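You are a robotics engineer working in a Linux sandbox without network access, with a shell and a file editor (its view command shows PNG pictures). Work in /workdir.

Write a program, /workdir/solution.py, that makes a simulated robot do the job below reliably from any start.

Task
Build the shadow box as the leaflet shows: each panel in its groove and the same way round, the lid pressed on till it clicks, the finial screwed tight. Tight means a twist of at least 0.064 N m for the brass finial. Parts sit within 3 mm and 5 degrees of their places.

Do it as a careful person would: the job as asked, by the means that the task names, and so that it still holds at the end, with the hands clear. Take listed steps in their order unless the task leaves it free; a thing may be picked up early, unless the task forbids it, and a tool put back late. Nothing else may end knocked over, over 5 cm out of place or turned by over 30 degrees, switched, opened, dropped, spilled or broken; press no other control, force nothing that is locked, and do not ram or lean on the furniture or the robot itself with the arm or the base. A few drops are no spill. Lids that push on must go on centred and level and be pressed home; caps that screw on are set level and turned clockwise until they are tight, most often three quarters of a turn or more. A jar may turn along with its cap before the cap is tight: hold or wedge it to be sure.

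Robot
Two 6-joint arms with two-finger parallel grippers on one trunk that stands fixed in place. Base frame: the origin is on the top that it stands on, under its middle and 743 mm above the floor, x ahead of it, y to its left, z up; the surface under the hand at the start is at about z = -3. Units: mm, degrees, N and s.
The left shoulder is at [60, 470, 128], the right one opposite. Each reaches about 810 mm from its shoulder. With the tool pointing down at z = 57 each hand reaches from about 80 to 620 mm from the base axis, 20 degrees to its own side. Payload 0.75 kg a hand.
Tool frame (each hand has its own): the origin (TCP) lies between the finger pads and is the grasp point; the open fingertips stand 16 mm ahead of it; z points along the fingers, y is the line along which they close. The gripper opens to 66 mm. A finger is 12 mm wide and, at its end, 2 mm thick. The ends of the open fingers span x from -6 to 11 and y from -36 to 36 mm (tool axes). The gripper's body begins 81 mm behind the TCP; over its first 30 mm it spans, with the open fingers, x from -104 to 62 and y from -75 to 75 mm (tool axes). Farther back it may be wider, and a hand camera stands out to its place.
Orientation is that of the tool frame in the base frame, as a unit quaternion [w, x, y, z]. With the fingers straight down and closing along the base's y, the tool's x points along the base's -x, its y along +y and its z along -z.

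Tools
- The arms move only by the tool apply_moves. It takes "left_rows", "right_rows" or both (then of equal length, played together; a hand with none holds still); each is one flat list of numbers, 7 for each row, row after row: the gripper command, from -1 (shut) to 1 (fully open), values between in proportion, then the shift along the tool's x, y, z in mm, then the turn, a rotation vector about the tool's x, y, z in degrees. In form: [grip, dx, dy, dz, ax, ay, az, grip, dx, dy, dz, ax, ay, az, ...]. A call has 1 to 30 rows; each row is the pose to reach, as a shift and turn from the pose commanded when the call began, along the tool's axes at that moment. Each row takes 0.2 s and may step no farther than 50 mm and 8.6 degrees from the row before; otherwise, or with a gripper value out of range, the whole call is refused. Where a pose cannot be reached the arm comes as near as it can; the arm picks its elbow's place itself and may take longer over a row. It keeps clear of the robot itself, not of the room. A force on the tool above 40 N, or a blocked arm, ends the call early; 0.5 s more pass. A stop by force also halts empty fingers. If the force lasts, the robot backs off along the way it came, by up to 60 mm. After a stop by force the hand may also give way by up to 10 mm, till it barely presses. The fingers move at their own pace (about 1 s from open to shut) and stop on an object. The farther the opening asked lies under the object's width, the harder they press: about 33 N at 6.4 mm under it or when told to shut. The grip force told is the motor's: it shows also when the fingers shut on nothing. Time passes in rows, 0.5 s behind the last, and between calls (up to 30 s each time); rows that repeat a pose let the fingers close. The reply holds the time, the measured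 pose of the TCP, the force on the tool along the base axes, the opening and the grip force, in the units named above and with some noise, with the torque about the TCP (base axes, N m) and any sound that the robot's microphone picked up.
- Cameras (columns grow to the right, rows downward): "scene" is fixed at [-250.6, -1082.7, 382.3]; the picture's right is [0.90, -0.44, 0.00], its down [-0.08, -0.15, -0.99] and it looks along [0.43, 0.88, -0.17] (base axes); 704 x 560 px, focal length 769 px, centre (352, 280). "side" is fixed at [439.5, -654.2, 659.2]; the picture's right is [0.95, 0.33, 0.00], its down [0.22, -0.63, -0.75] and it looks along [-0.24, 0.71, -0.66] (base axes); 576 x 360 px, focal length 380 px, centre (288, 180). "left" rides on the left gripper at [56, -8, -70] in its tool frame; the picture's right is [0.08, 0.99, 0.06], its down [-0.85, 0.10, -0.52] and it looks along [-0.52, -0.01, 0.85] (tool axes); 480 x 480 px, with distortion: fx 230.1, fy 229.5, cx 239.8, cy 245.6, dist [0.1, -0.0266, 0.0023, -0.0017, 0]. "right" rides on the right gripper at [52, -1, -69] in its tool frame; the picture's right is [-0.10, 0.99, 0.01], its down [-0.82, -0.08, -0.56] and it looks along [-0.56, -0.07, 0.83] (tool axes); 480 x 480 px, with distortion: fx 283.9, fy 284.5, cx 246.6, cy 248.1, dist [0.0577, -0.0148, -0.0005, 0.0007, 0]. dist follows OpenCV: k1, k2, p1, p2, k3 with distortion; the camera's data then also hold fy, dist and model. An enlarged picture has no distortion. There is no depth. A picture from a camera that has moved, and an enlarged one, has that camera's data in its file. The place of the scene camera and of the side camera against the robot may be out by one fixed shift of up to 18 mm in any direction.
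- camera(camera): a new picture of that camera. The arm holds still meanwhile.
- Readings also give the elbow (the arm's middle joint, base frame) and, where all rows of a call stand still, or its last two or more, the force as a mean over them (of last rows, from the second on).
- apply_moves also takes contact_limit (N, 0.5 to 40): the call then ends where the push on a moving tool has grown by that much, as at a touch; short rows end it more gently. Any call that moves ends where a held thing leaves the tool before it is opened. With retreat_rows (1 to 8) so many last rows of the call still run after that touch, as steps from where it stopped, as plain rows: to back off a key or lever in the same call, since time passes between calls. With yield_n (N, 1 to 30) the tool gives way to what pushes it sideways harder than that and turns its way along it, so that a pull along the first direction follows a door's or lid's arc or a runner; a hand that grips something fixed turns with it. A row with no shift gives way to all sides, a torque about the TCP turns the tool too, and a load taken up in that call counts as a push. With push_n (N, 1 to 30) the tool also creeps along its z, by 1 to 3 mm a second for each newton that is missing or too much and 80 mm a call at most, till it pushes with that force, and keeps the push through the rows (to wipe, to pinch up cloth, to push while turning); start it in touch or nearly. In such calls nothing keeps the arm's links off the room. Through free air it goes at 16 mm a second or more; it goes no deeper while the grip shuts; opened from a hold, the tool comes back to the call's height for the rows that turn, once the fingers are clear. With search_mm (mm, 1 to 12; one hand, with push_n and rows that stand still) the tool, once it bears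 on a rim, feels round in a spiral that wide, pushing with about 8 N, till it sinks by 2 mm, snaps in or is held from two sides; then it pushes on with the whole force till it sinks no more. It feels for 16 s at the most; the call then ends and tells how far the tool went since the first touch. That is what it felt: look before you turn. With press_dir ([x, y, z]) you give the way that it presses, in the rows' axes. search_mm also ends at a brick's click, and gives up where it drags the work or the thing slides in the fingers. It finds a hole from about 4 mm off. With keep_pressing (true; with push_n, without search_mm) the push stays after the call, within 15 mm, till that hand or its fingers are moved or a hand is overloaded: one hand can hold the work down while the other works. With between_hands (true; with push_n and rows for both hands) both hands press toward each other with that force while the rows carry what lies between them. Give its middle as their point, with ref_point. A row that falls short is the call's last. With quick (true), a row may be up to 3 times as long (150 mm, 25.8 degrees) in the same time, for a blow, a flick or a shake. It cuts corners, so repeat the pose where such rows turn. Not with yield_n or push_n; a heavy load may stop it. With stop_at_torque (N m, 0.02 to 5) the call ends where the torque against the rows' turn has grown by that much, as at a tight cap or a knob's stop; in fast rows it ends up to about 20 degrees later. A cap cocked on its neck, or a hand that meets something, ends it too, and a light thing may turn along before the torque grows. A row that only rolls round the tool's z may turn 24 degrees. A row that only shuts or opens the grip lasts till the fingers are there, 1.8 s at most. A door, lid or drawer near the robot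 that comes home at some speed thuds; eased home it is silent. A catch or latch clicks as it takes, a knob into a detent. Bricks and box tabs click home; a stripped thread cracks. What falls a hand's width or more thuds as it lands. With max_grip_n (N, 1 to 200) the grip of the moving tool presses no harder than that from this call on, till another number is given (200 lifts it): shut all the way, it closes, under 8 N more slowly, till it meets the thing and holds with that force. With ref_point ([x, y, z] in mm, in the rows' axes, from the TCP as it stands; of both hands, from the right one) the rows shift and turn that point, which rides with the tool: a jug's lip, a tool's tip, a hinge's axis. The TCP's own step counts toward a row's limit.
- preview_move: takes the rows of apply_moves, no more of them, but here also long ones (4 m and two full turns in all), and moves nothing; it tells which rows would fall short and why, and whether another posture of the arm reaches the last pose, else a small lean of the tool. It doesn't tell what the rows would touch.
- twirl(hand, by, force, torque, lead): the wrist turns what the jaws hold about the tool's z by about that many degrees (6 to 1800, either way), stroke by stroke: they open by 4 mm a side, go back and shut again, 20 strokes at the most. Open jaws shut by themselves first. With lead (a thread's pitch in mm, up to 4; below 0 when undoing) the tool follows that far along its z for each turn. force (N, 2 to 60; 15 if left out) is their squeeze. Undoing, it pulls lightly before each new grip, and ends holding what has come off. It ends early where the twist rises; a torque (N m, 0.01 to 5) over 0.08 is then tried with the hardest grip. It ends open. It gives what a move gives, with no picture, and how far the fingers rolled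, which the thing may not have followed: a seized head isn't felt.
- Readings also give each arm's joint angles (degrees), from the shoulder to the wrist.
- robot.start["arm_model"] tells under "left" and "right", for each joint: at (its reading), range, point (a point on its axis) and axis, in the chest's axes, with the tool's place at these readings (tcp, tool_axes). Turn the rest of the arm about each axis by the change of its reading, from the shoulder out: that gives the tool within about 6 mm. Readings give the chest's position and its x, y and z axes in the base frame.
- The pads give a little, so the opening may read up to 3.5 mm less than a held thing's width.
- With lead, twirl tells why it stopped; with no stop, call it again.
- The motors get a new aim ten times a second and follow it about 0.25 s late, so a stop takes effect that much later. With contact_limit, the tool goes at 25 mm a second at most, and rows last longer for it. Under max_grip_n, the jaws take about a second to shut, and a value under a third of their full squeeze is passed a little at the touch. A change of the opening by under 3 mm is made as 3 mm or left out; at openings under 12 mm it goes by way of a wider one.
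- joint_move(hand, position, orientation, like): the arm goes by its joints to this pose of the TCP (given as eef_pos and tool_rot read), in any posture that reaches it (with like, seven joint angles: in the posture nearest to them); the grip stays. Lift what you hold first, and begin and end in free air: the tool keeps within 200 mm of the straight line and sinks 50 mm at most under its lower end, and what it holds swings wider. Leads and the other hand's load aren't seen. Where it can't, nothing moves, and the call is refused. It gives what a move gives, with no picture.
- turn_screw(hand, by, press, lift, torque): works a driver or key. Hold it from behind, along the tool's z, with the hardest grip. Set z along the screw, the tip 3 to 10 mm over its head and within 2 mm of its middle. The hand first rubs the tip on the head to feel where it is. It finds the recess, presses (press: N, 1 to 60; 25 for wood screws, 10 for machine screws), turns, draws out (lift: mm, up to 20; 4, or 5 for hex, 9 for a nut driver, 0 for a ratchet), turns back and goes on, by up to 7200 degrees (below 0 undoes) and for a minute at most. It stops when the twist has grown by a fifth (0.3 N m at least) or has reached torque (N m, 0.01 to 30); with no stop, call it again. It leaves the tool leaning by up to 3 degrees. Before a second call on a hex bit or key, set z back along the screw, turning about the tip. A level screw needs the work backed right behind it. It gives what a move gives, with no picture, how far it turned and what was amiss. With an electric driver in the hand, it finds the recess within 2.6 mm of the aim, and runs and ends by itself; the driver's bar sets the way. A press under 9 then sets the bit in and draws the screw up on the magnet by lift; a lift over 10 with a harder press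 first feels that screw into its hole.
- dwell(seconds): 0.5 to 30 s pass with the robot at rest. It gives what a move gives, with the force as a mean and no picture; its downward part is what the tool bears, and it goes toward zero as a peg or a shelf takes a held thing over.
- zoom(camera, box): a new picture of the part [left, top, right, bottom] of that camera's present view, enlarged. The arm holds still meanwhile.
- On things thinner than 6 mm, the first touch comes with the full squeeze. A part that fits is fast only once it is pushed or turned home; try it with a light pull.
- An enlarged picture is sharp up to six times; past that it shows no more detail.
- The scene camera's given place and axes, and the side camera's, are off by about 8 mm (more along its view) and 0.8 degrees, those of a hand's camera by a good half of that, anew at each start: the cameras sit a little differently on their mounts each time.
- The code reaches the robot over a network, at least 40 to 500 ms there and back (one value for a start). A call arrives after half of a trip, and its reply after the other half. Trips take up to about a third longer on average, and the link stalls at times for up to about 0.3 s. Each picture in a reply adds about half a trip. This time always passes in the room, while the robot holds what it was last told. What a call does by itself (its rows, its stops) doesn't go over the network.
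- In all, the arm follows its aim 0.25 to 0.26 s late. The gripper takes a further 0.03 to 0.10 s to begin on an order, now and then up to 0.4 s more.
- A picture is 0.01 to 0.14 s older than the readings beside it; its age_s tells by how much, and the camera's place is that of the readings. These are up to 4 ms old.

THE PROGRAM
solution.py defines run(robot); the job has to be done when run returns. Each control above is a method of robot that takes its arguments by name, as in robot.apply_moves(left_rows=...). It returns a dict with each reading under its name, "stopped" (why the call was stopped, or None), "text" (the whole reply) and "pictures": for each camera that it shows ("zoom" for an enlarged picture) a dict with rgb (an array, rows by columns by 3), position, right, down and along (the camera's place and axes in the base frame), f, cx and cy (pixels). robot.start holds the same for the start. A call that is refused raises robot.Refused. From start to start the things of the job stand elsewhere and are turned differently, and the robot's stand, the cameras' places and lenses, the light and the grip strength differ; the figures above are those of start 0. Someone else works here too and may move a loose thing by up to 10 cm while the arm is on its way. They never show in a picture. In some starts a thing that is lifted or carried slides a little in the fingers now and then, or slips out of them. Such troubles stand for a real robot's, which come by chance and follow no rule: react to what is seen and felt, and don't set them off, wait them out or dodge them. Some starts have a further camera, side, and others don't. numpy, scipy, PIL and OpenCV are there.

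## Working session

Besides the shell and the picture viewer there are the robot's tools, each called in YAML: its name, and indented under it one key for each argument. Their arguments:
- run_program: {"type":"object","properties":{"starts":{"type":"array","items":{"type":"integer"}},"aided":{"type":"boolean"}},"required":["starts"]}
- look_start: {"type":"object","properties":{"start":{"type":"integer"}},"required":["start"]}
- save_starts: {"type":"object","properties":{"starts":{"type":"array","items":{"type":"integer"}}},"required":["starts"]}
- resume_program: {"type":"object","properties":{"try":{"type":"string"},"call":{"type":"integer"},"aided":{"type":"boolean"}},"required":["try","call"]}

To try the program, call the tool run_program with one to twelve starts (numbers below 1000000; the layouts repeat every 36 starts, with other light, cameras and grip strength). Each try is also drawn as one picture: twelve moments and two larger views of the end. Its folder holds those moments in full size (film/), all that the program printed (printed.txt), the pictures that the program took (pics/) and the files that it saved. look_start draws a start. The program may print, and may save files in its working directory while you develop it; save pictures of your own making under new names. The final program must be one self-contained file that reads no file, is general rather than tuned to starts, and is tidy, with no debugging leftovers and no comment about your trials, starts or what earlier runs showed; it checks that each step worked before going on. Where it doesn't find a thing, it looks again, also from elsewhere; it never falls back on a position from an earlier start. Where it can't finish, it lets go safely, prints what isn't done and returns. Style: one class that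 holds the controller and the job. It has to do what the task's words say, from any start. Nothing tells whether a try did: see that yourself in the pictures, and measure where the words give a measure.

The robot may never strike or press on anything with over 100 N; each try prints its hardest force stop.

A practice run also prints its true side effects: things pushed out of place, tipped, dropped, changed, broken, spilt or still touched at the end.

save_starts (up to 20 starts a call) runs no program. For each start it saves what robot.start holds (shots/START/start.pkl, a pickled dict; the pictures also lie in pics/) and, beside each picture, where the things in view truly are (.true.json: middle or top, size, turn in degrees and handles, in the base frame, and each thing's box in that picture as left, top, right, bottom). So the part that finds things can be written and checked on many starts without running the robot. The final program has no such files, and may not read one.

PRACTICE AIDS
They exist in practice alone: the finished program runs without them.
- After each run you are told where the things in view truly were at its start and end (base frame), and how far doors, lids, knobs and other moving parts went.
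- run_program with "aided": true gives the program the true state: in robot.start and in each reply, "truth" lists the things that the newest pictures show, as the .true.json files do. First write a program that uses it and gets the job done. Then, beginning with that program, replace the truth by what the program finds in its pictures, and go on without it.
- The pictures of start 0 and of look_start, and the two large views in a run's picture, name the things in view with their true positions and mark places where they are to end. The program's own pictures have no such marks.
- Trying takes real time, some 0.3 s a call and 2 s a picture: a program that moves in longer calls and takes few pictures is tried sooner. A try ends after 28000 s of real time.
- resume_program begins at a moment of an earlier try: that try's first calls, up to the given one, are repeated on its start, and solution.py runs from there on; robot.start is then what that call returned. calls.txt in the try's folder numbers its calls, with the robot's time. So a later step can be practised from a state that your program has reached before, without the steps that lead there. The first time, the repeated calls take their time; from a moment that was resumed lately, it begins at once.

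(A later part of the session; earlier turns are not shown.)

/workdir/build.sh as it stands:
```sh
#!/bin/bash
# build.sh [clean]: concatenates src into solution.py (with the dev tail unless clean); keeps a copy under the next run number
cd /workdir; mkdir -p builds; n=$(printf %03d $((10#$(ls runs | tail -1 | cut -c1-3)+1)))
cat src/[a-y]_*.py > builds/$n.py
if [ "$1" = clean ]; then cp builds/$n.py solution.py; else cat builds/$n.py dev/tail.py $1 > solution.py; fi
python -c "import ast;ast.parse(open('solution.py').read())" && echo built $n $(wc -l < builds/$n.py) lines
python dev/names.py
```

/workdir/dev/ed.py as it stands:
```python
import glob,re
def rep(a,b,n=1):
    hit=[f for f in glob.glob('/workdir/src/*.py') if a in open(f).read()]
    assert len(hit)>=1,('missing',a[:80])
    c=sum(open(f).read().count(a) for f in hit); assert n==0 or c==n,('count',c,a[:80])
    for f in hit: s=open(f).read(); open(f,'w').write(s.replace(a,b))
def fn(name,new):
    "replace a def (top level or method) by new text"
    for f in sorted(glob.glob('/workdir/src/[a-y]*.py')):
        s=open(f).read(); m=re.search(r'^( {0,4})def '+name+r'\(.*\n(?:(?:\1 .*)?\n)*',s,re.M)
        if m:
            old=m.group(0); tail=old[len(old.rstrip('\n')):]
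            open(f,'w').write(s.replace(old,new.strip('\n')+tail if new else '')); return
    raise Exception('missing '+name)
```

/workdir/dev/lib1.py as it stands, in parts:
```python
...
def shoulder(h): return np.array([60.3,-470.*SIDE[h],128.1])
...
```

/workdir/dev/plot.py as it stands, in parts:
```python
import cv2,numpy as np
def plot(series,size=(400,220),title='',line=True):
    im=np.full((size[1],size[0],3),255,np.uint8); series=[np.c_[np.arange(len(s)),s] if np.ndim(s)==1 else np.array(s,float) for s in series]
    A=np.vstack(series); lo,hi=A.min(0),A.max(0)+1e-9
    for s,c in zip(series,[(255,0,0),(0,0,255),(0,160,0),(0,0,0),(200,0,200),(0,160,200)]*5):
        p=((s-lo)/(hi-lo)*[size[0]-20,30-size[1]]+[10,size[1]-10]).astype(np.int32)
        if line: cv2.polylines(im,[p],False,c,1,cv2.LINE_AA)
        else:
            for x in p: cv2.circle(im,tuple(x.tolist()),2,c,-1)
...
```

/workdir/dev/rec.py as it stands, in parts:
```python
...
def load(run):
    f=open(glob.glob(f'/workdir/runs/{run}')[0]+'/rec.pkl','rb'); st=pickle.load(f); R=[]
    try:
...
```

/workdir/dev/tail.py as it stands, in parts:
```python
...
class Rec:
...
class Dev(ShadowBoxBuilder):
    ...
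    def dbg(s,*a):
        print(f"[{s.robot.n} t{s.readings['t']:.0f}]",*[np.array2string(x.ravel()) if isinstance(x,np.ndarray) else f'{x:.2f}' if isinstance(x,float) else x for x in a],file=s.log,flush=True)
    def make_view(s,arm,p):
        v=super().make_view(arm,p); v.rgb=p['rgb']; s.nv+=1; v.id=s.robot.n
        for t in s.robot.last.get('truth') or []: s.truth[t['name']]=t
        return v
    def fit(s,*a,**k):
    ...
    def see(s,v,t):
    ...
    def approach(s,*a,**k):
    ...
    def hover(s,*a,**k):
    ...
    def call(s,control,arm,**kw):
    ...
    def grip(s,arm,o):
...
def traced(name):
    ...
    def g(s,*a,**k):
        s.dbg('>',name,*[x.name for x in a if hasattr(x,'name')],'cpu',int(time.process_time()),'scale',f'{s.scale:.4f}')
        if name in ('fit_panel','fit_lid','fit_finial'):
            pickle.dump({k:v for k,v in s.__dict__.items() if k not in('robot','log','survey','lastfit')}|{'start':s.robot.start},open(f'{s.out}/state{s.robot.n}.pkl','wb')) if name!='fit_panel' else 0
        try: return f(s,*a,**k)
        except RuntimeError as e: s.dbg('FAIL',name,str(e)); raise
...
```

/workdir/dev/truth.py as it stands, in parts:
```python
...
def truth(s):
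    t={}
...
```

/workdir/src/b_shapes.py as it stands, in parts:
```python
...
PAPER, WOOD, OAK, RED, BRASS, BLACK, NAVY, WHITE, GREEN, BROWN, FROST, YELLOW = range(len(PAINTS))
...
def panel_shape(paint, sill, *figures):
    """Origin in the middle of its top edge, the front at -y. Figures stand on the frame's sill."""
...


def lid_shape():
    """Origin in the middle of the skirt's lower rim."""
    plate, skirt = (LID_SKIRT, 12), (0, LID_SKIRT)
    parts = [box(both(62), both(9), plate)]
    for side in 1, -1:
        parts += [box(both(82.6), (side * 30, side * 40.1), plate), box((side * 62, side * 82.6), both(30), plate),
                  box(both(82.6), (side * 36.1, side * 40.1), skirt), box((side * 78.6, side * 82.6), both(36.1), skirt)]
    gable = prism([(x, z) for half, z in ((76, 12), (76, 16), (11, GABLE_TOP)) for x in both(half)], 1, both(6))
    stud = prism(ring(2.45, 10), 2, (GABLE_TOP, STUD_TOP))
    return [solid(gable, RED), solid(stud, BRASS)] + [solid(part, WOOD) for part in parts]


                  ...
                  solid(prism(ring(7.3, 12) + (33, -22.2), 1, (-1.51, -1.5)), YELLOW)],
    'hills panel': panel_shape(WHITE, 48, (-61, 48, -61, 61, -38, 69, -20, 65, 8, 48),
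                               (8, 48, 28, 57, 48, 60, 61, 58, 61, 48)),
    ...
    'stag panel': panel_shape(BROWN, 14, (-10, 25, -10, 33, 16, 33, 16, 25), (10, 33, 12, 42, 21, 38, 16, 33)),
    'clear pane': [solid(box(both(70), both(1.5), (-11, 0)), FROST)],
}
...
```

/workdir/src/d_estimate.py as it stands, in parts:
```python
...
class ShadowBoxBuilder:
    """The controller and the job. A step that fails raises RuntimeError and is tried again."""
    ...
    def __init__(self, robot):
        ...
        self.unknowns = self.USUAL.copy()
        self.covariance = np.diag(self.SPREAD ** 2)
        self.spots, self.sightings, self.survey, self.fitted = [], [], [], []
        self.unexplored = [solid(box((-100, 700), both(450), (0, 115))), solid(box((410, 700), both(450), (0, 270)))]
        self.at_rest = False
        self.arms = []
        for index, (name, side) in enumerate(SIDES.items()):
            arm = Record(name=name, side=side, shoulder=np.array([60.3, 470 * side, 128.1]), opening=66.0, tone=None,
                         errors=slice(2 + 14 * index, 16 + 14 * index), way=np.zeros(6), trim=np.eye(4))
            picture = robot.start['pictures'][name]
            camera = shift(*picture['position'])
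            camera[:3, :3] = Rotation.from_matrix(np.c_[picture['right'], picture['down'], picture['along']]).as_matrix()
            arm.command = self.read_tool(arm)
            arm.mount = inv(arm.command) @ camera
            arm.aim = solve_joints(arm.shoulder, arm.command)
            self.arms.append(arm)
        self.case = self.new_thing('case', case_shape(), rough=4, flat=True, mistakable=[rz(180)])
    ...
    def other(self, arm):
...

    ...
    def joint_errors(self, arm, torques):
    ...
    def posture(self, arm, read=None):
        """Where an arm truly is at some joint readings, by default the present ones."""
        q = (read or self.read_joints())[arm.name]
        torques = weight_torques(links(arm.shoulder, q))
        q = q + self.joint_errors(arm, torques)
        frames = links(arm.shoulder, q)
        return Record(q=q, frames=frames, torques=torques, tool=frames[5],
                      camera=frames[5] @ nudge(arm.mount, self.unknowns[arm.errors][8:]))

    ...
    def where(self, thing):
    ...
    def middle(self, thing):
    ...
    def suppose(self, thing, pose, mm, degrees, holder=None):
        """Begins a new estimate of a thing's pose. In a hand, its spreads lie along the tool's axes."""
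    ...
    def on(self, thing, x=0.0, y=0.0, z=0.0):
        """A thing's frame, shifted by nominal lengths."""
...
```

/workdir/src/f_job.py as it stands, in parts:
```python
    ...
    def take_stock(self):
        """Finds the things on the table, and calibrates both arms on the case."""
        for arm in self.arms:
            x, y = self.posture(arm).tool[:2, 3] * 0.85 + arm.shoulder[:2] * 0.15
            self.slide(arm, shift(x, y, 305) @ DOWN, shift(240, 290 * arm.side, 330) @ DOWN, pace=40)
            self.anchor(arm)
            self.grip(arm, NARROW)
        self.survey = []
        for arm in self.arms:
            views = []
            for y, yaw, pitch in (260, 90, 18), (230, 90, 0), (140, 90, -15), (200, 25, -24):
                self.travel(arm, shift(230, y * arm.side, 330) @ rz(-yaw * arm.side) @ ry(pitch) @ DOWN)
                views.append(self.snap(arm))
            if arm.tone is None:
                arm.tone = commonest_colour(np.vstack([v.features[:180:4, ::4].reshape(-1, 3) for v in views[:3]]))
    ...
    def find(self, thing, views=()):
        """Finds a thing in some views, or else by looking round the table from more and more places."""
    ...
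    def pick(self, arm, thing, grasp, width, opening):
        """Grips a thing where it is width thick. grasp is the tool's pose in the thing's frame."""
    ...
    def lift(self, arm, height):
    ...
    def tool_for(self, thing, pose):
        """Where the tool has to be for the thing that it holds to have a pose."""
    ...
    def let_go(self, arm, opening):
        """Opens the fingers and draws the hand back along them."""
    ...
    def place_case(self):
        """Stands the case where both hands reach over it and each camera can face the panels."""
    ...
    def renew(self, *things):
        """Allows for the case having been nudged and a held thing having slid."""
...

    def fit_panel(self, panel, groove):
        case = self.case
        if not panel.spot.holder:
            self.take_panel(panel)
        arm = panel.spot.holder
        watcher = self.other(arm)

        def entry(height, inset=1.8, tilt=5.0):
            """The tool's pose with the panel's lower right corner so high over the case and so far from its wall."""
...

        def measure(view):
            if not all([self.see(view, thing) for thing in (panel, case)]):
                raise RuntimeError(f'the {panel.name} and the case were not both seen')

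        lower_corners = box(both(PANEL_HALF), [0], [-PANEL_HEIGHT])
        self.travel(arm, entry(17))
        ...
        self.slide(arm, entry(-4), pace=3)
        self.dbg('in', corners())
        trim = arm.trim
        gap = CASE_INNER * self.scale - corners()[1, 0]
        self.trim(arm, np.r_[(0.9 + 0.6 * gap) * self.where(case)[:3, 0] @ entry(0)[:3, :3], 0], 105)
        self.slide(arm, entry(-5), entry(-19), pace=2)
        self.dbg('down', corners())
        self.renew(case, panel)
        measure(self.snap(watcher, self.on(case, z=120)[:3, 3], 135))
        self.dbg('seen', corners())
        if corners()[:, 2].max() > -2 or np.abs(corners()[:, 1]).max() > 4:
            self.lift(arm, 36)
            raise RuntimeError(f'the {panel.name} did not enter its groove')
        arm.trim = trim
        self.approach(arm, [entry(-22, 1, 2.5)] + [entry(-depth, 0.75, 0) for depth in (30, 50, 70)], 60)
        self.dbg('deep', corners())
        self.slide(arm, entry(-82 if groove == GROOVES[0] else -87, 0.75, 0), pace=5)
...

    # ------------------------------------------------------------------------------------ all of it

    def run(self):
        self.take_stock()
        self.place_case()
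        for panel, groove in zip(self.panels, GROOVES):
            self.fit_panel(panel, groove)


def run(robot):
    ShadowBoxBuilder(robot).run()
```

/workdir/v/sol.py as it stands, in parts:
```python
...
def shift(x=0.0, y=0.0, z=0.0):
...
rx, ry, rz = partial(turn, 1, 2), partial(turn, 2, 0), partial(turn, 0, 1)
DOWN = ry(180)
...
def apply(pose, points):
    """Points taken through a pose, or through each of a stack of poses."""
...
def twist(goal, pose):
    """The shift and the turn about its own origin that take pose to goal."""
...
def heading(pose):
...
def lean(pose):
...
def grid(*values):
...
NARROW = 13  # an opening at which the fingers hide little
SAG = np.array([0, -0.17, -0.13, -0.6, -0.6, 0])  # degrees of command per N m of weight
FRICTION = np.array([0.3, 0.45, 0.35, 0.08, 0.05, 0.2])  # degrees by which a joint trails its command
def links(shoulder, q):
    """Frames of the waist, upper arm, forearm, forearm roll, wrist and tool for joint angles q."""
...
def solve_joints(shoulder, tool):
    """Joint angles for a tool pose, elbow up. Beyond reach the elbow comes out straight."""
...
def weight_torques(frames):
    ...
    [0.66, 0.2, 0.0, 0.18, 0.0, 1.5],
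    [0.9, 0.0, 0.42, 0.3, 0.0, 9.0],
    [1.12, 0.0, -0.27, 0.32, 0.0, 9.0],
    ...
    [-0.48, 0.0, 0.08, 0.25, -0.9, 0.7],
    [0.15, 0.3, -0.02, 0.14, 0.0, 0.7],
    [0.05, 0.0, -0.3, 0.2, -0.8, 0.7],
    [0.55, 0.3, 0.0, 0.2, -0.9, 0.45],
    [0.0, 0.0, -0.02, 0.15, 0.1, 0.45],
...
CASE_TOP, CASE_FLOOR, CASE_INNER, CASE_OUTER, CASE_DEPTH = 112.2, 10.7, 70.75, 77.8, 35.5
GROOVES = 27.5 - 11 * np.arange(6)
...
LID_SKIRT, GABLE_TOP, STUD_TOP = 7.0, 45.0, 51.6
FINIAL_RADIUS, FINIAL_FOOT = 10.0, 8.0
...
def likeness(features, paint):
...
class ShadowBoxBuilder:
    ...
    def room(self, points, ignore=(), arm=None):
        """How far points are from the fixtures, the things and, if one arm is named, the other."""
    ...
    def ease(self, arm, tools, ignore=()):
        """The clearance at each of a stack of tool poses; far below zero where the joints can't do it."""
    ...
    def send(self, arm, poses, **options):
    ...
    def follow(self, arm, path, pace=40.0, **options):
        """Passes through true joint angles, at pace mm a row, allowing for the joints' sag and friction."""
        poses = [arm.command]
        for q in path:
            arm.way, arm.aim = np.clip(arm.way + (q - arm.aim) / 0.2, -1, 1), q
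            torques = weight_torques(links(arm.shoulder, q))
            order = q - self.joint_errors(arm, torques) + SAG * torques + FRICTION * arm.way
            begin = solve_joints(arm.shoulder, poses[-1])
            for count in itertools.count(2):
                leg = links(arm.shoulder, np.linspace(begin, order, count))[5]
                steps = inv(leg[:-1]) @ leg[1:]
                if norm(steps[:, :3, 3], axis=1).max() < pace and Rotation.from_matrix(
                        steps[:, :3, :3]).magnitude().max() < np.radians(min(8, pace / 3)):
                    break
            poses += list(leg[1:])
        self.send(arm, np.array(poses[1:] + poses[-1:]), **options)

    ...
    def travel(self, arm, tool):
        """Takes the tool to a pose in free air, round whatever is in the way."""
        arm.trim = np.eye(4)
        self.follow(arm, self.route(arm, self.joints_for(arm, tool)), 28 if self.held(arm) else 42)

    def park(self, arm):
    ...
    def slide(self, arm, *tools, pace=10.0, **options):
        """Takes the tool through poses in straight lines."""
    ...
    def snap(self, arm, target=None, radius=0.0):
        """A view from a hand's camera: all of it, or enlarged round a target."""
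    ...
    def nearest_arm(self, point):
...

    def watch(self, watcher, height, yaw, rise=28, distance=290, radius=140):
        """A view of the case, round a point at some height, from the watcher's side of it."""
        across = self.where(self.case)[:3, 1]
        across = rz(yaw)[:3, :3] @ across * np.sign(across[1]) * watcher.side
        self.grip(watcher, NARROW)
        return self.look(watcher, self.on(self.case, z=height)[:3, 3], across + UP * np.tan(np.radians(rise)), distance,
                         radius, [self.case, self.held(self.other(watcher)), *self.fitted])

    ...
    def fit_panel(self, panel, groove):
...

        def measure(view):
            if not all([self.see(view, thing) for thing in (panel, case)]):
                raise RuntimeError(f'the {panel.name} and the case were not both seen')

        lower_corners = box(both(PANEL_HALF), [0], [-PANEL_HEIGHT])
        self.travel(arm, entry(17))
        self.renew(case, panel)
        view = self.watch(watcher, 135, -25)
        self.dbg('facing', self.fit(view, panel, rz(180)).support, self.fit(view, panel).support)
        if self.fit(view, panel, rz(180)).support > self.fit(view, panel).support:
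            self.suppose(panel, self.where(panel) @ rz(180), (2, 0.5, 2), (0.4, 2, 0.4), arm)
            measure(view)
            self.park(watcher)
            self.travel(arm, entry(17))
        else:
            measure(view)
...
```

View /workdir/v/a.jpg

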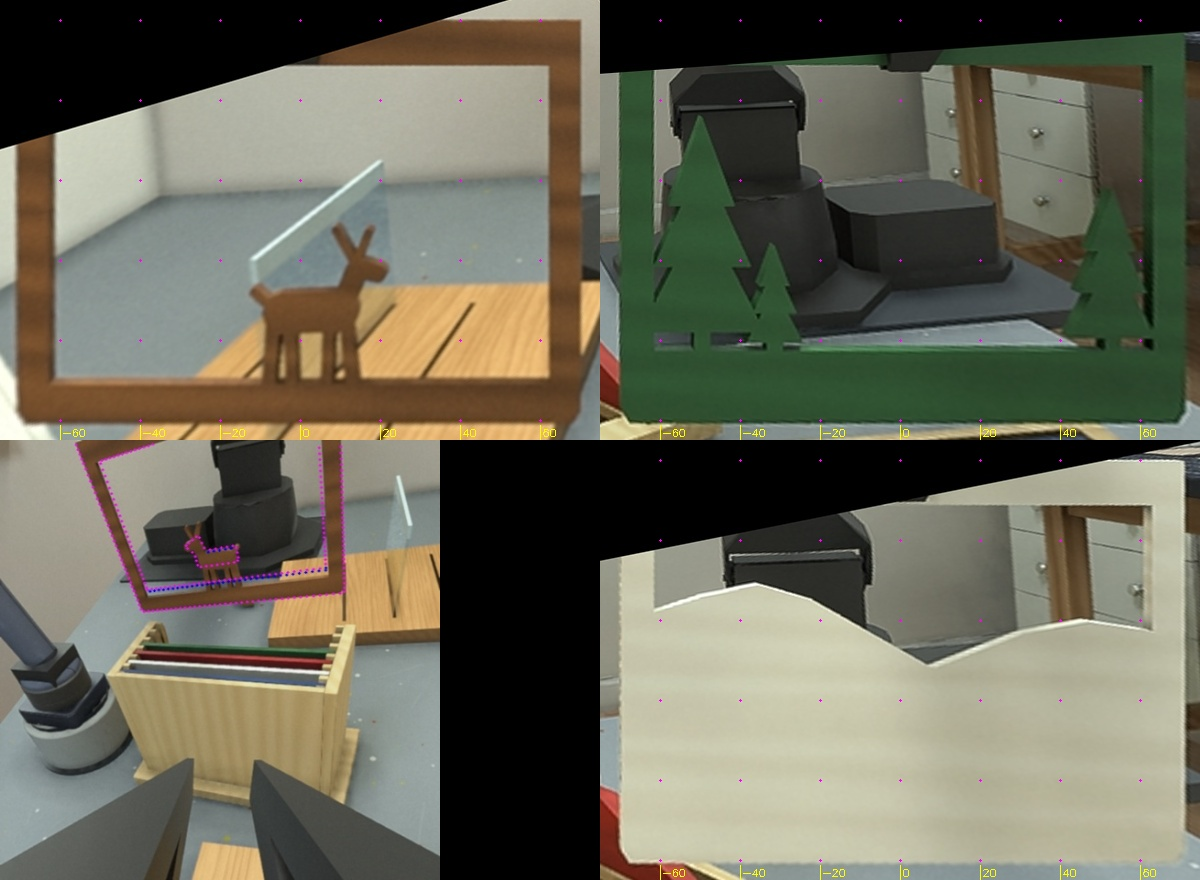

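```bash
cd /workdir && export OMP_NUM_THREADS=1 && python - <<'E'
import sys; sys.path.insert(0,'dev')
from ed import *
s=open('src/b_shapes.py').read()
a=s.index("    'hills panel'"); b=s.index("    'clear pane'")
s=s[:a]+'''    'hills panel': panel_shape(WHITE, 48, (-61, 48, -61, 63, -50, 66.5, -36, 69, -22, 65.5, 8, 48),
                               (6, 48, 28, 56.5, 46, 60, 61, 57.5, 61, 48)),
    'village panel': panel_shape(RED, 28, (-41, 28, -41, 43.5, -30, 51.5, -19, 43.5, -19, 28),
                                 (-14, 28, -14, 49, -4, 57, 6, 49, 6, 28), (14, 28, 14, 60, 19.5, 80, 25, 60, 25, 28),
                                 (25, 28, 25, 44, 36, 52.5, 48, 44, 48, 28)),
    'forest panel': panel_shape(GREEN, 18, *fir(-50, 58), *fir(-32.3, 26.5), *fir(52, 40)),
    'stag panel': panel_shape(BROWN, 10, (-9, 22, -9, 31, -5, 32.5, 14.5, 32.5, 14.5, 22),
                              (9.5, 32.5, 12.5, 39.5, 16, 41.5, 21.5, 39.5, 21.5, 35.5, 14.5, 32.5),
                              (12.5, 39.5, 8, 48, 10, 49, 15, 41), (14, 41, 16.7, 49, 19, 48, 16.5, 41),
                              *[(x - 1.6, 10, x - 1.6, 22, x + 1.6, 22, x + 1.6, 10) for x in (-7.3, -2.2, 7, 12.7)]),
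'''+s[b:]
s=s.replace('''def lid_shape():''','''def fir(x, height):
    return [np.array([(-half, foot), (0, tip), (half, foot)]) * height + (x, 18)
            for half, foot, tip in ((0.29, 0.07, 0.65), (0.22, 0.35, 0.85), (0.14, 0.62, 1))]


def lid_shape():''')
open('src/b_shapes.py','w').write(s)
rep("self.watch(watcher, 135,","self.watch(watcher, 155,",2)
rep("distance=290, radius=140","distance=290, radius=150")
E
cat > dev/cols.py <<'E'
from off import *
from plot import plot
D={}
for pat in sys.argv[1:]:
  for f in glob.glob(f'/workdir/runs/{pat}*/col.pkl'):
    f=open(f,'rb')
    try:
        while 1:
            n,i,sh,p,F=pickle.load(f)
            for k in set(p): D.setdefault(k,[]).append(F[p==k])
    except EOFError: pass
N='PAPER WOOD OAK RED BRASS BLACK NAVY WHITE GREEN BROWN FROST YELLOW'.split()
for k in sorted(D):
    M=np.array([np.median(F,0) for F in D[k] if len(F)>3] or [[0,0,0]]); L=[np.median(likeness(F,k)) for F in D[k] if len(F)>3] or [0]
    print(N[k],len(M),*[np.percentile(M[:,j],[3,50,97]) for j in range(3)],'like',np.percentile(L,[3,20,50]))
E
python dev/cols.py 020
```

```text
PAPER 15 [-0.3   0.27  0.46] [0.07 0.1  0.14] [-0.    0.01  0.01] like [0.15 0.39 0.56]
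WOOD 71 [-0.27 -0.12  0.15] [0.32 0.5  0.62] [-0.09 -0.06 -0.04] like [0.55 0.68 0.81]
OAK 45 [-0.38 -0.07  0.14] [0.4  0.6  0.73] [-0.1  -0.05 -0.02] like [0.28 0.55 0.76]
RED 17 [-1.02 -0.66 -0.33] [0.7  0.86 1.17] [0.3  0.38 0.57] like [0.55 0.61 0.77]
BRASS 4 [-0.48 -0.43 -0.35] [1.04 1.07 1.1 ] [-0.29 -0.28 -0.26] like [0.96 0.96 0.97]
NAVY 9 [-0.94 -0.74 -0.44] [-0.59 -0.53 -0.19] [0.05 0.08 0.11] like [0.45 0.7  0.87]
WHITE 9 [-0.3   0.17  0.28] [0.18 0.2  0.4 ] [-0.02 -0.01  0.  ] like [0.45 0.67 0.73]
GREEN 9 [-0.94 -0.77 -0.51] [0.04 0.07 0.24] [-0.37 -0.32 -0.2 ] like [0.44 0.65 0.82]
BROWN 6 [-0.82 -0.62 -0.49] [0.6  0.71 0.86] [-0.01  0.02  0.05] like [0.5  0.59 0.69]
FROST 4 [0.06 0.11 0.27] [0.02 0.04 0.08] [-0.02 -0.01 -0.  ] like [0.66 0.73 0.85]
YELLOW 1 [0. 0. 0.] [0. 0. 0.] [0. 0. 0.] like [0. 0. 0.]
```

```bash
cd /workdir && export OMP_NUM_THREADS=1 && python - <<'E'
import sys; sys.path.insert(0,'dev')
from ed import *
rep("[0.9, 0.0, 0.42, 0.3, 0.0, 9.0]","[0.95, 0.0, 0.44, 0.35, 0.0, 9.0]")
rep("[0.55, 0.3, 0.0, 0.2, -0.9, 0.45]","[0.6, 0.15, 0.02, 0.24, -0.8, 0.45]")
rep("[0.15, 0.3, -0.02, 0.14, 0.0, 0.7]","[0.19, 0.25, -0.02, 0.16, 0.0, 0.7]")
# ---- motion
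rep("way=np.zeros(6), trim=np.eye(4))","way=np.zeros(6), trim=np.eye(4), adrift=True)")
fn('anchor','''
    def order(self, arm, q):
        """The joint command that brings an arm to true joint angles, given its sag and friction."""
        torques = weight_torques(links(arm.shoulder, q))
        return q - self.joint_errors(arm, torques) + SAG * torques + FRICTION * arm.way

    def take_over(self, arm):
        """Goes on from wherever a control that moves by itself has left the arm."""
        arm.aim, arm.trim, arm.adrift = self.posture(arm).q, np.eye(4), True
        arm.command = links(arm.shoulder, self.order(arm, arm.aim))[5]

    def anchor(self, arm):
        """Makes the robot's commanded pose the one that is kept here. For free air."""
        quaternion = np.roll(Rotation.from_matrix(arm.command[:3, :3]).as_quat(), 1)
        self.call(self.robot.joint_move, arm, hand=arm.name, position=arm.command[:3, 3].tolist(),
                  orientation=quaternion.tolist(), like=self.readings[arm.name + '_joint angles'])
        arm.adrift = False
''')
rep("""            torques = weight_torques(links(arm.shoulder, q))
            order = q - self.joint_errors(arm, torques) + SAG * torques + FRICTION * arm.way
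            begin = solve_joints(arm.shoulder, poses[-1])
""","""            begin, order = solve_joints(arm.shoulder, poses[-1]), self.order(arm, q)
""")
rep("at pace mm a row, allowing for the joints' sag and friction.","at pace mm a row.")
rep("""        arm.trim = np.eye(4)
        self.follow""","""        if arm.adrift:
            self.anchor(arm)
        arm.trim = np.eye(4)
        self.follow""")
rep("            self.anchor(arm)\n            self.grip(arm, NARROW)","            self.grip(arm, NARROW)")
# ---- job
rep('''        def measure(view):
            if not all([self.see(view, thing) for thing in (panel, case)]):
                raise RuntimeError(f'the {panel.name} and the case were not both seen')

''','')
rep("            measure(view)\n","            self.measure(view, panel, case)\n",2)
rep("measure(self.watch(watcher, 155, 25))","self.measure(self.watch(watcher, 155, 25), panel, case)")
rep("measure(self.snap(watcher, self.on(case, z=120)[:3, 3], 135))","self.measure(self.snap(watcher, self.on(case, z=120)[:3, 3], 135), panel, case)")
rep("    def fit_panel(self","""    def measure(self, view, *things):
        for thing in things:
            if not self.see(view, thing):
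                raise RuntimeError(f'the {thing.name} is not where it should be')

    def fit_panel(self""")
s=open('src/f_job.py').read()
a=s.index("    # ------------------------------------------------------------------------------------ all of it")
open('src/f_job.py','w').write(s[:a])
open('src/g_top.py','w').write('''    # ------------------------------------------------------------------------------------ the lid

    def take_lid(self):
        """Lifts the lid by the middle of its gable."""
        lid = self.lid
        arm = self.nearest_arm(self.middle(lid))
        tilt, flip = grid((0, -12, 12, -24, 24), (0, 180))
        grasps = shift(z=27 * self.scale) @ ry(tilt) @ rz(flip) @ DOWN @ shift(-2, 0, -8)
        tools = self.where(lid) @ grasps
        gaps = np.min([self.ease(arm, poses, [lid]) for poses in (tools, tools @ shift(z=-80), shift(z=60) @ tools)], 0)
        cost = 3 * np.maximum(12 - gaps, 0) + np.abs(tilt) + np.abs(solve_joints(arm.shoulder, tools)[:, 5]) / 60
        self.pick(arm, lid, grasps[cost.argmin()], 12, 34)
        self.lift(arm, 60)

    def fit_lid(self):
        case, lid = self.case, self.lid
        if not lid.spot.holder:
            self.take_lid()
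        arm = lid.spot.holder
        watcher = self.other(arm)
        seats = self.on(case, z=CASE_TOP) @ rz([0, 180])
        flip = rz(180 * np.abs(solve_joints(arm.shoulder, self.tool_for(lid, seats))[:, 5]).argmin())

        def over(height):
            return self.tool_for(lid, self.on(case, z=CASE_TOP + height) @ flip)

        def offset():
            return twist(inv(self.on(case, z=CASE_TOP - LID_SKIRT) @ flip) @ self.where(lid), np.eye(4)) * [1, 1, 1, 57, 57, 57]

        self.travel(arm, over(20))
        self.renew(case, lid)
        for yaw in -35, 35:
            self.measure(self.watch(watcher, 115, yaw, 22, 250, 125), lid, case)
        self.hover(arm, over(4), 35, (0.6, 0.6, 1.5, 0.25))
        self.dbg('mark', offset())
        self.slide(arm, over(-8), pace=3)
        self.dbg('set', offset())
        self.send(arm, np.array([arm.command] * 10), push_n=28)
        self.take_over(arm)
        self.dbg('pressed', offset())
        self.let_go(arm, 30)
        self.renew(case)
        self.measure(self.snap(watcher, self.on(case, z=100)[:3, 3], 125), lid, case)
        self.dbg('seat', offset())
        self.fitted.append(lid)

    # ------------------------------------------------------------------------------------ the finial

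    def stand_finial(self):
        """Takes the lying finial with the hand leaning toward its point, and sets it down leaning the other way.

        Where the hand has no room to lean enough, the finial is only laid down where it has.
        """
        finial = self.finial
        arm = self.nearest_arm(self.middle(finial))
        self.park(self.other(arm))
        self.grip(arm, 34)
        pose = self.where(finial)
        self.suppose(finial, shift(*pose[:3, 3]) @ rz(heading(pose @ ry(-90))) @ ry(lean(pose)), 1, 1)

        def holds(slant, flip, sideways=0):
            return rz(sideways) @ ry(-slant) @ rz(flip) @ DOWN @ shift(-4, 0, -8.5)

        def roomy(tools):
            gaps = [self.ease(arm, poses, [finial]) - need for poses, need in (
                (tools, 0), (tools @ shift(z=-25), 13), (tools @ shift(z=-80), 18), (shift(z=45) @ tools, 18))]
            return np.min(gaps + [38 - lean(tools @ DOWN)], 0)

        slant, flip, sideways = grid(np.arange(30, 121, 6), (0, 180), (0, -10, 10))
        grasps = holds(slant, flip, sideways)
        best = np.argmin(np.maximum(slant, 50) + np.abs(sideways) + 20 * np.maximum(-roomy(self.where(finial) @ grasps), 0)
                         + 0.1 * lean(self.where(finial) @ grasps @ DOWN))
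        tilt = slant[best] - 35 if slant[best] < 62 else 90
        height = self.scale * (FINIAL_FOOT * np.cos(np.radians(tilt)) + FINIAL_RADIUS * abs(np.sin(np.radians(tilt))))
        x, y, yaw = grid(np.arange(100, 451, 25), arm.side * np.arange(130, 481, 25), np.arange(0, 360, 30))
        places = shift(x, y, self.table + height) @ rz(yaw)
        afterwards = holds(0, 0) if tilt < 90 else ry(90) @ holds(54, 0)
        cost = (20 * np.maximum(-np.minimum(roomy(places @ ry(tilt) @ grasps[best]), roomy(places @ afterwards)), 0)
                + np.maximum(70 - self.room(places[:, :3, 3], [finial]), 0)
                + np.abs(norm(places[:, :2, 3] - arm.shoulder[:2], axis=1) - 320) / 10
                + np.abs(solve_joints(arm.shoulder, places @ ry(tilt) @ grasps[best])[:, 3]) / 10)
        place = places[cost.argmin()] @ ry(tilt)
        self.dbg('plan', slant[best], flip[best], sideways[best], roomy(self.where(finial) @ grasps)[best], place[:3, 3], cost.min())
        self.pick(arm, finial, grasps[best], 2 * FINIAL_RADIUS, 34)
        self.lift(arm, 45)
        self.travel(arm, self.tool_for(finial, shift(z=45) @ place))
        self.approach(arm, self.tool_for(finial, shift(z=[25, 12, 0]) @ place))
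        self.let_go(arm, 34)
        self.find(finial)

    def take_finial(self):
        """Stands the finial up, and lifts it from above by its barrel."""
        finial = self.finial
        for _ in range(4):
            if lean(self.where(finial)) > 15:
                self.stand_finial()
        if lean(self.where(finial)) > 15:
            raise RuntimeError('the finial does not stand')
        arm = self.nearest_arm(self.middle(finial))
        self.suppose(finial, shift(*self.where(finial)[:3, 3]), 1, 0.1)
        grasps = rz(np.arange(0, 360, 20)) @ DOWN @ shift(z=-10)
        tools = self.where(finial) @ grasps
        cost = np.abs(solve_joints(arm.shoulder, tools)[:, 5]) / 60 + sum(
            np.maximum(20 - self.ease(arm, tools @ shift(z=-back), [finial]), 0) for back in (0, 20, 80))
        self.pick(arm, finial, grasps[cost.argmin()], 2 * FINIAL_RADIUS, 34)
        self.lift(arm, 45)

    def fit_finial(self):
        lid, finial = self.lid, self.finial
        if not finial.spot.holder:
            self.take_finial()
        arm = finial.spot.holder
        watcher = self.other(arm)

        def over(height):
            """The upright tool, with the finial's foot so high over the stud."""
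            foot = apply(finial.spot.pose, (0, 0, -FINIAL_FOOT * self.scale))
            return shift(*self.on(lid, z=STUD_TOP + height)[:3, 3]) @ rz(90 * arm.side) @ DOWN @ shift(*-foot)

        self.travel(arm, over(18) @ rz(180))
        self.dbg('mark')

''')
open('src/h_run.py','w').write('''    # ------------------------------------------------------------------------------------ all of it

    def run(self):
        self.take_stock()
        self.place_case()
        for panel, groove in zip(self.panels, GROOVES):
            self.fit_panel(panel, groove)
        self.fit_lid()
        self.fit_finial()


def run(robot):
    ShadowBoxBuilder(robot).run()
''')
rep("rz(90 * arm.side) @ DOWN @ shift(*-foot)","rz(-90 * arm.side) @ DOWN @ shift(*-foot)")
rep("over(18) @ rz(180)","over(18)")
s=open('dev/tail.py').read()
s=s.replace("""file=s.log,flush=True)
""","""file=s.log,flush=True)
        if a[0]=='mark': s.save()
    def save(s):
        pickle.dump(({k:v for k,v in s.__dict__.items() if k not in('robot','log','survey','lastfit','out')},None,s.robot.start),open(f'{s.out}/state{s.robot.n}.pkl','wb'))
""",1)
a=s.index("        if name in ('fit_panel'"); b=s.index("        try: return f(s")
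s=s[:a]+"        if name in ('fit_lid','fit_finial'): s.save()\n"+s[b:]
s+='''def resumed(robot,path):
    D,_,st=pickle.load(open(path,'rb')); R=Rec(robot); R.start=st; B=Dev(R); B.__dict__.update(D); B.log=open('log.txt','w'); B.at_rest=False
    R.n=int(path.split('state')[-1][:-4]); return B
'''
open('dev/tail.py','w').write(s)
E
./build.sh; python - <<'E'
import sys; sys.path.insert(0,'/workdir/dev')
from off import *
t=truth(3); print(t['gabled lid'],t['brass finial'],t['sky panel'],sep='\n')
E
```

```text
built 021 1411 lines
{'name': 'gabled lid', 'centre': [239.0, -291.0, 37.0], 'size': [175.0, 85.0, 56.0], 'yaw': -58.0, 'tilt': 7, 'foot_top_z': [1.0, 74.0]}
{'name': 'brass finial', 'centre': [93.0, 286.0, 7.0], 'size': [21.0, 21.0, 32.0], 'yaw': -171.0, 'tilt': 90, 'foot_top_z': [-4.0, 17.0]}
{'name': 'sky panel', 'centre': [393.0, -177.0, 53.0], 'size': [148.0, 3.0, 106.0], 'yaw': 97.0, 'tilt': 0, 'foot_top_z': [0.0, 106.0], 'box': [-6, 139, 30, 160]}
```

run_program:
  starts: [111,109]
  aided: true

```text
start 111: the program ran to its end; ended at 941 s after 449 calls; force stops 0; side effects: shadow finial is still touched; picture: runs/021_start111/film.png
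truly, at the start (base frame, mm): grooved case middle [299.0, 51.0, 57.0], turned -28.0 degrees; sky panel middle [393.0, -177.0, 53.0], turned 97.0 degrees; hills panel middle [309.0, -188.0, 53.0], turned 97.0 degrees; village panel middle [332.0, 306.0, 53.0], turned 98.0 degrees; forest panel middle [351.0, -182.0, 53.0], turned 97.0 degrees; stag panel middle [227.0, 291.0, 53.0], turned 98.0 degrees; clear pane middle [279.0, 298.0, 53.0], turned 98.0 degrees; gabled lid middle [239.0, -291.0, 37.0], turned -58.0 degrees; brass finial middle [93.0, 286.0, 7.0], turned -171.0 degrees; shadow box leaflet middle [521.0, 50.0, 129.0], turned -86.0 degrees; panel board middle [304.0, -188.0, 5.0], turned -83.0 degrees; slotted board middle [253.0, 294.0, 5.0], turned -82.0 degrees
truly, at the end (base frame, mm): grooved case middle [186.0, -5.0, 57.0], turned 180.0 degrees; sky panel middle [185.0, -33.0, 63.0], turned 180.0 degrees; hills panel middle [186.0, -22.0, 63.0], turned 180.0 degrees; village panel middle [186.0, -10.0, 63.0], turned 180.0 degrees; forest panel middle [186.0, 2.0, 63.0], turned 180.0 degrees; stag panel middle [186.0, 13.0, 63.0], turned 180.0 degrees; clear pane middle [186.0, 24.0, 63.0], turned 0.0 degrees; gabled lid middle [186.0, -5.0, 138.0], turned 180.0 degrees; brass finial middle [180.0, -7.0, 208.0], turned -121.0 degrees; panel board middle [303.0, -189.0, 5.0], turned -83.0 degrees; shadow box leaflet middle [521.0, 50.0, 129.0], turned -86.0 degrees; slotted board middle [253.0, 295.0, 5.0], turned -81.0 degrees

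start 109: the program ran to its end; ended at 999 s after 441 calls; force stops 0; side effects: shadow finial is still touched; picture: runs/021_start109/film.png
truly, at the start (base frame, mm): grooved case middle [233.0, 30.0, 52.0], turned -94.0 degrees; sky panel middle [350.0, 234.0, 49.0], turned -106.0 degrees; hills panel middle [306.0, 246.0, 49.0], turned -106.0 degrees; village panel middle [300.0, -273.0, 49.0], turned -95.0 degrees; forest panel middle [263.0, -270.0, 49.0], turned -95.0 degrees; stag panel middle [395.0, 222.0, 49.0], turned -105.0 degrees; clear pane middle [337.0, -276.0, 49.0], turned -95.0 degrees; gabled lid middle [176.0, -279.0, 37.0], turned -91.0 degrees; brass finial middle [193.0, 302.0, 8.0], turned -11.0 degrees; shadow box leaflet middle [519.0, -102.0, 131.0], turned -104.0 degrees; slotted board middle [328.0, 240.0, 6.0], turned -105.0 degrees; panel board middle [259.0, -269.0, 6.0], turned -95.0 degrees
truly, at the end (base frame, mm): grooved case middle [199.0, 1.0, 52.0], turned 1.0 degrees; sky panel middle [199.0, 26.0, 58.0], turned 1.0 degrees; hills panel middle [200.0, 16.0, 58.0], turned 1.0 degrees; village panel middle [200.0, 6.0, 58.0], turned 1.0 degrees; forest panel middle [200.0, -4.0, 58.0], turned 1.0 degrees; stag panel middle [200.0, -15.0, 58.0], turned 1.0 degrees; clear pane middle [199.0, -25.0, 58.0], turned -179.0 degrees; gabled lid middle [199.0, 1.0, 123.0], turned -179.0 degrees; brass finial middle [198.0, -1.0, 179.0], turned -107.0 degrees; slotted board middle [326.0, 242.0, 6.0], turned -106.0 degrees; panel board middle [258.0, -270.0, 6.0], turned -95.0 degrees; shadow box leaflet middle [519.0, -102.0, 131.0], turned -104.0 degrees
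```

```bash
cd /workdir && ./lg 021 'fit_panel forest' 50 'approach|> pick|let_go|see.*case|deep| in |down|end'
```

```text
== 021_start109
[243] > fit_panel forest panel
[248] see 248 r forest panel 0.95 153 [0.1 -1.2 0.2 0.1 0.2 -0.2] m 0.13
[254] grip 1.70
[260] facing 143.00 201.01
[260] see 260 l forest panel 0.74 458 [-0.1 0.1 1 0 0.9 -0.] m 0.32
[264] see 264 l forest panel 0.79 422 [0.3 0.1 0.2 0 0.1 0.] m 0.60
[265] hover [-0.3 0 -0.8 0.1]
[269] see 269 l forest panel 0.72 437 [0.1 0 -0.8 0 0.1 -0.1] m 0.07
[269] seen [-65.5 0.5 -7.4 64.4 0.8 -18.3]
[280] see 280 l forest panel 0.98 116 [0.1 0 0 0 0.1 0.1] m 0.04
[280] seat [-65.7 -0.8 -94.4 64.7 -0.7 -94.8]
[280] > fit_panel stag panel
[286] see 286 l stag panel 1.00 83 [-2.7 1.8 -0.1 0.1 0 -0.3] m 0.05
[292] grip 1.70
[299] facing 143.13 174.18
[299] see 299 r stag panel 0.66 485 [-1 0 -0.3 -0.1 -0.5 0.2] m 0.58
[304] see 304 r stag panel 0.64 506 [0.1 -0.1 -0.1 0 0.1 0.] m 1.28
[307] hover [0.2 -0.6 -2.8 0.1] [0.8 -0.9 0.1 0.1] [0.6 -0.6 -0.3 0.1]
[311] see 311 r stag panel 0.74 534 [0.3 -0.1 0 0.1 0.3 0.1] m 0.89
[311] seen [-65.8 -0.3 -5.6 64.1 -0.2 -17.2]
[321] see 321 r stag panel 0.84 368 [0.1 -1.1 1.4 0 -0.2 0.2] m 2.67
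[321] seat [-65.3 -0.6 -93.3 65 -0.6 -92.9]
[321] > fit_panel clear pane
[327] see 327 r clear pane 0.86 210 [-0.6 -1.5 0.3 -0.1 -0.6 0.] m 0.54
[333] grip 1.70
[339] facing 61.53 61.34
[339] see 339 l clear pane 0.79 125 [0.8 0 0 0 0.8 -0.] m 0.14
[346] see 346 l clear pane 0.70 87 [0.1 -0.2 0.3 0 0.2 0.3] m 2.27
[348] hover [0.6 1.1 -1.7 -0.] [0.2 0.8 1 -0.]
[352] see 352 l clear pane 0.74 141 [1.3 0 -0.2 0 0.8 0.] m 0.56
[352] seen [-65.7 0.9 -4.1 64 -0.2 -17.4]
[364] see 364 l clear pane 0.90 108 [0.2 0 0.6 0 0 0.1] m 0.31
[364] seat [-65.9 -0.6 -93.9 64.4 -0.6 -94.]
[364] > fit_lid
[369] see 369 r lid 0.86 630 [-0.2 -1 1.2 0 -0.4 -0.2] m 0.27
[375] grip 10.20
[380] see 380 l lid 0.89 546 [-0.6 0.2 0.1 -0.1 0 -0.] m 1.54
[384] see 384 l lid 0.89 547 [0.2 0.1 0.1 0 0.1 -0.1] m 1.89
[387] hover [-0.9 -0.3 -0.2 0.1] [-0.1 1 1 -0.] [0.1 -0.3 -1.8 0.]
[387] mark [0.1 0.3 8.5 0.1 -0.4 0.]
[388] set [0.2 0.4 2.2 0.2 -0.5 -0.]
[389] TEXT ['heard: snap']
[389] pressed [1.3 1.8 -3.4 2.2 -1.1 -0.1]
[393] see 393 l lid 0.93 540 [-0.7 -0.7 4.1 -2.2 1.4 -0.2] m 0.00
[393] seat [0 0.8 0.8 0 0.4 -0.3]
[393] > fit_finial
[393] > stand_finial
[396] plan 54 180 0 1.42 [375 405 7.9] 0.89
[401] see 401 l finial 0.77 116 [-0.3 1 -0.2 -0.1 -0.3 -0.3] m 0.28
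[407] grip 17.30
== 021_start111
[245] > fit_panel forest panel
[251] see 251 r forest panel 0.97 171 [-1.2 0.7 0.2 0.1 -0.1 -0.] m 0.10
[257] grip 2.00
[263] facing 166.41 257.09
[263] see 263 l forest panel 0.76 558 [1.7 -0.1 2 0 0.1 0.] m 0.58
[267] see 267 l forest panel 0.81 499 [0.2 0 -0.2 0 -0.1 0.] m 1.50
[269] hover [1.1 0.2 -1.7 -0.1] [0.5 0.3 -0.7 0.2]
[273] see 273 l forest panel 0.79 519 [0.1 0 0 0.1 -0.1 0.1] m 0.62
[273] seen [-73.8 -0.8 -5.4 73.3 -1.3 -18.8]
[284] see 284 l forest panel 0.77 417 [0 0.7 0.5 0.1 -0.2 -0.2] m 0.47
[284] seat [-74.6 -0.7 -106.4 73.1 -0.4 -106.8]
[284] > fit_panel stag panel
[290] see 290 l stag panel 0.99 140 [0 0.1 0 0 0.1 0.1] m 0.06
[296] grip 2.00
[303] facing 149.33 196.29
[303] see 303 r stag panel 0.69 502 [0.5 0 -1.3 -0.1 -0.3 0.1] m 0.36
[308] see 308 r stag panel 0.73 456 [0 0.1 0.3 0.1 -0.1 -0.] m 1.72
[313] hover [1.2 -0.1 -0.5 -0.1] [-2 -1 0.2 -0.1] [-1.6 0.8 1.8 -0.] [-1.2 0.1 -0.2 -0.1] [-0.3 0.2 -1.8 0.3]
[317] see 317 r stag panel 0.72 498 [0 0.1 0.6 0 0 -0.1] m 0.46
[317] seen [-74.4 0.1 -7.3 72.8 0.3 -20.]
[327] see 327 r stag panel 0.96 123 [0 -0.1 -0.7 0 0 -0.] m 0.12
[327] seat [-74.3 -0.8 -107.8 73.4 -0.6 -107.8]
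[327] > fit_panel clear pane
[332] see 332 l clear pane 0.88 234 [-0.1 0.1 0.2 0.2 -0.8 0.1] m 1.08
[338] grip 2.00
[345] facing 40.89 40.89
[345] see 345 r clear pane 0.84 76 [-0.1 0 -0.6 0 -0.3 -0.] m 0.03
[352] see 352 r clear pane 0.92 94 [0 0.1 0.1 0 -0.1 0.1] m 1.53
[354] hover [1.9 -0.3 -1.9 -0.4] [0.5 -1 0.6 0.1]
[358] see 358 r clear pane 0.98 204 [-0.1 0 0.1 0 0 -0.] m 2.08
[358] seen [-74.4 -0.1 -6 72.8 0.6 -19.]
[368] see 368 r clear pane 0.88 123 [0.2 0 -0.3 0 0.1 -0.1] m 1.13
[368] seat [-73.9 -0.5 -107.5 73.9 -0.1 -107.3]
[368] > fit_lid
[375] see 375 r lid 0.85 788 [-0.9 -0.3 -0.8 0.3 -0.1 0.1] m 0.10
[381] grip 11.90
[386] see 386 l lid 0.91 631 [1.3 -0.1 -0.3 0.2 -0.2 -0.] m 0.78
[391] see 391 l lid 0.92 639 [-0.1 -0.1 0.1 0 0 0.1] m 0.64
[394] hover [-0.6 0.6 1.3 0.1] [-0.1 0.1 -2.5 -0.1] [-0.1 -0.3 -0.2 -0.2]
[394] mark [-0.1 0.3 11.4 0.1 -0.1 -0.2]
[395] set [0.2 0.9 1.2 0.3 -0.2 -0.2]
[396] TEXT ['heard: snap']
[396] pressed [0.6 1.6 0.1 2.4 -0.8 -0.3]
[400] see 400 l lid 0.93 667 [-0.9 -1.1 0.5 -2.5 0.6 0.3] m 0.00
[400] seat [-0.5 0.6 0.6 -0.1 -0.2 -0.]
[400] > fit_finial
[400] > stand_finial
[403] plan 54 180 0 1.58 [425 430 11.5] 5.70
[408] see 408 l finial 0.82 154 [-0.1 0.2 0 -0.1 0.1 -0.1] m 0.10
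[414] grip 19.70
```

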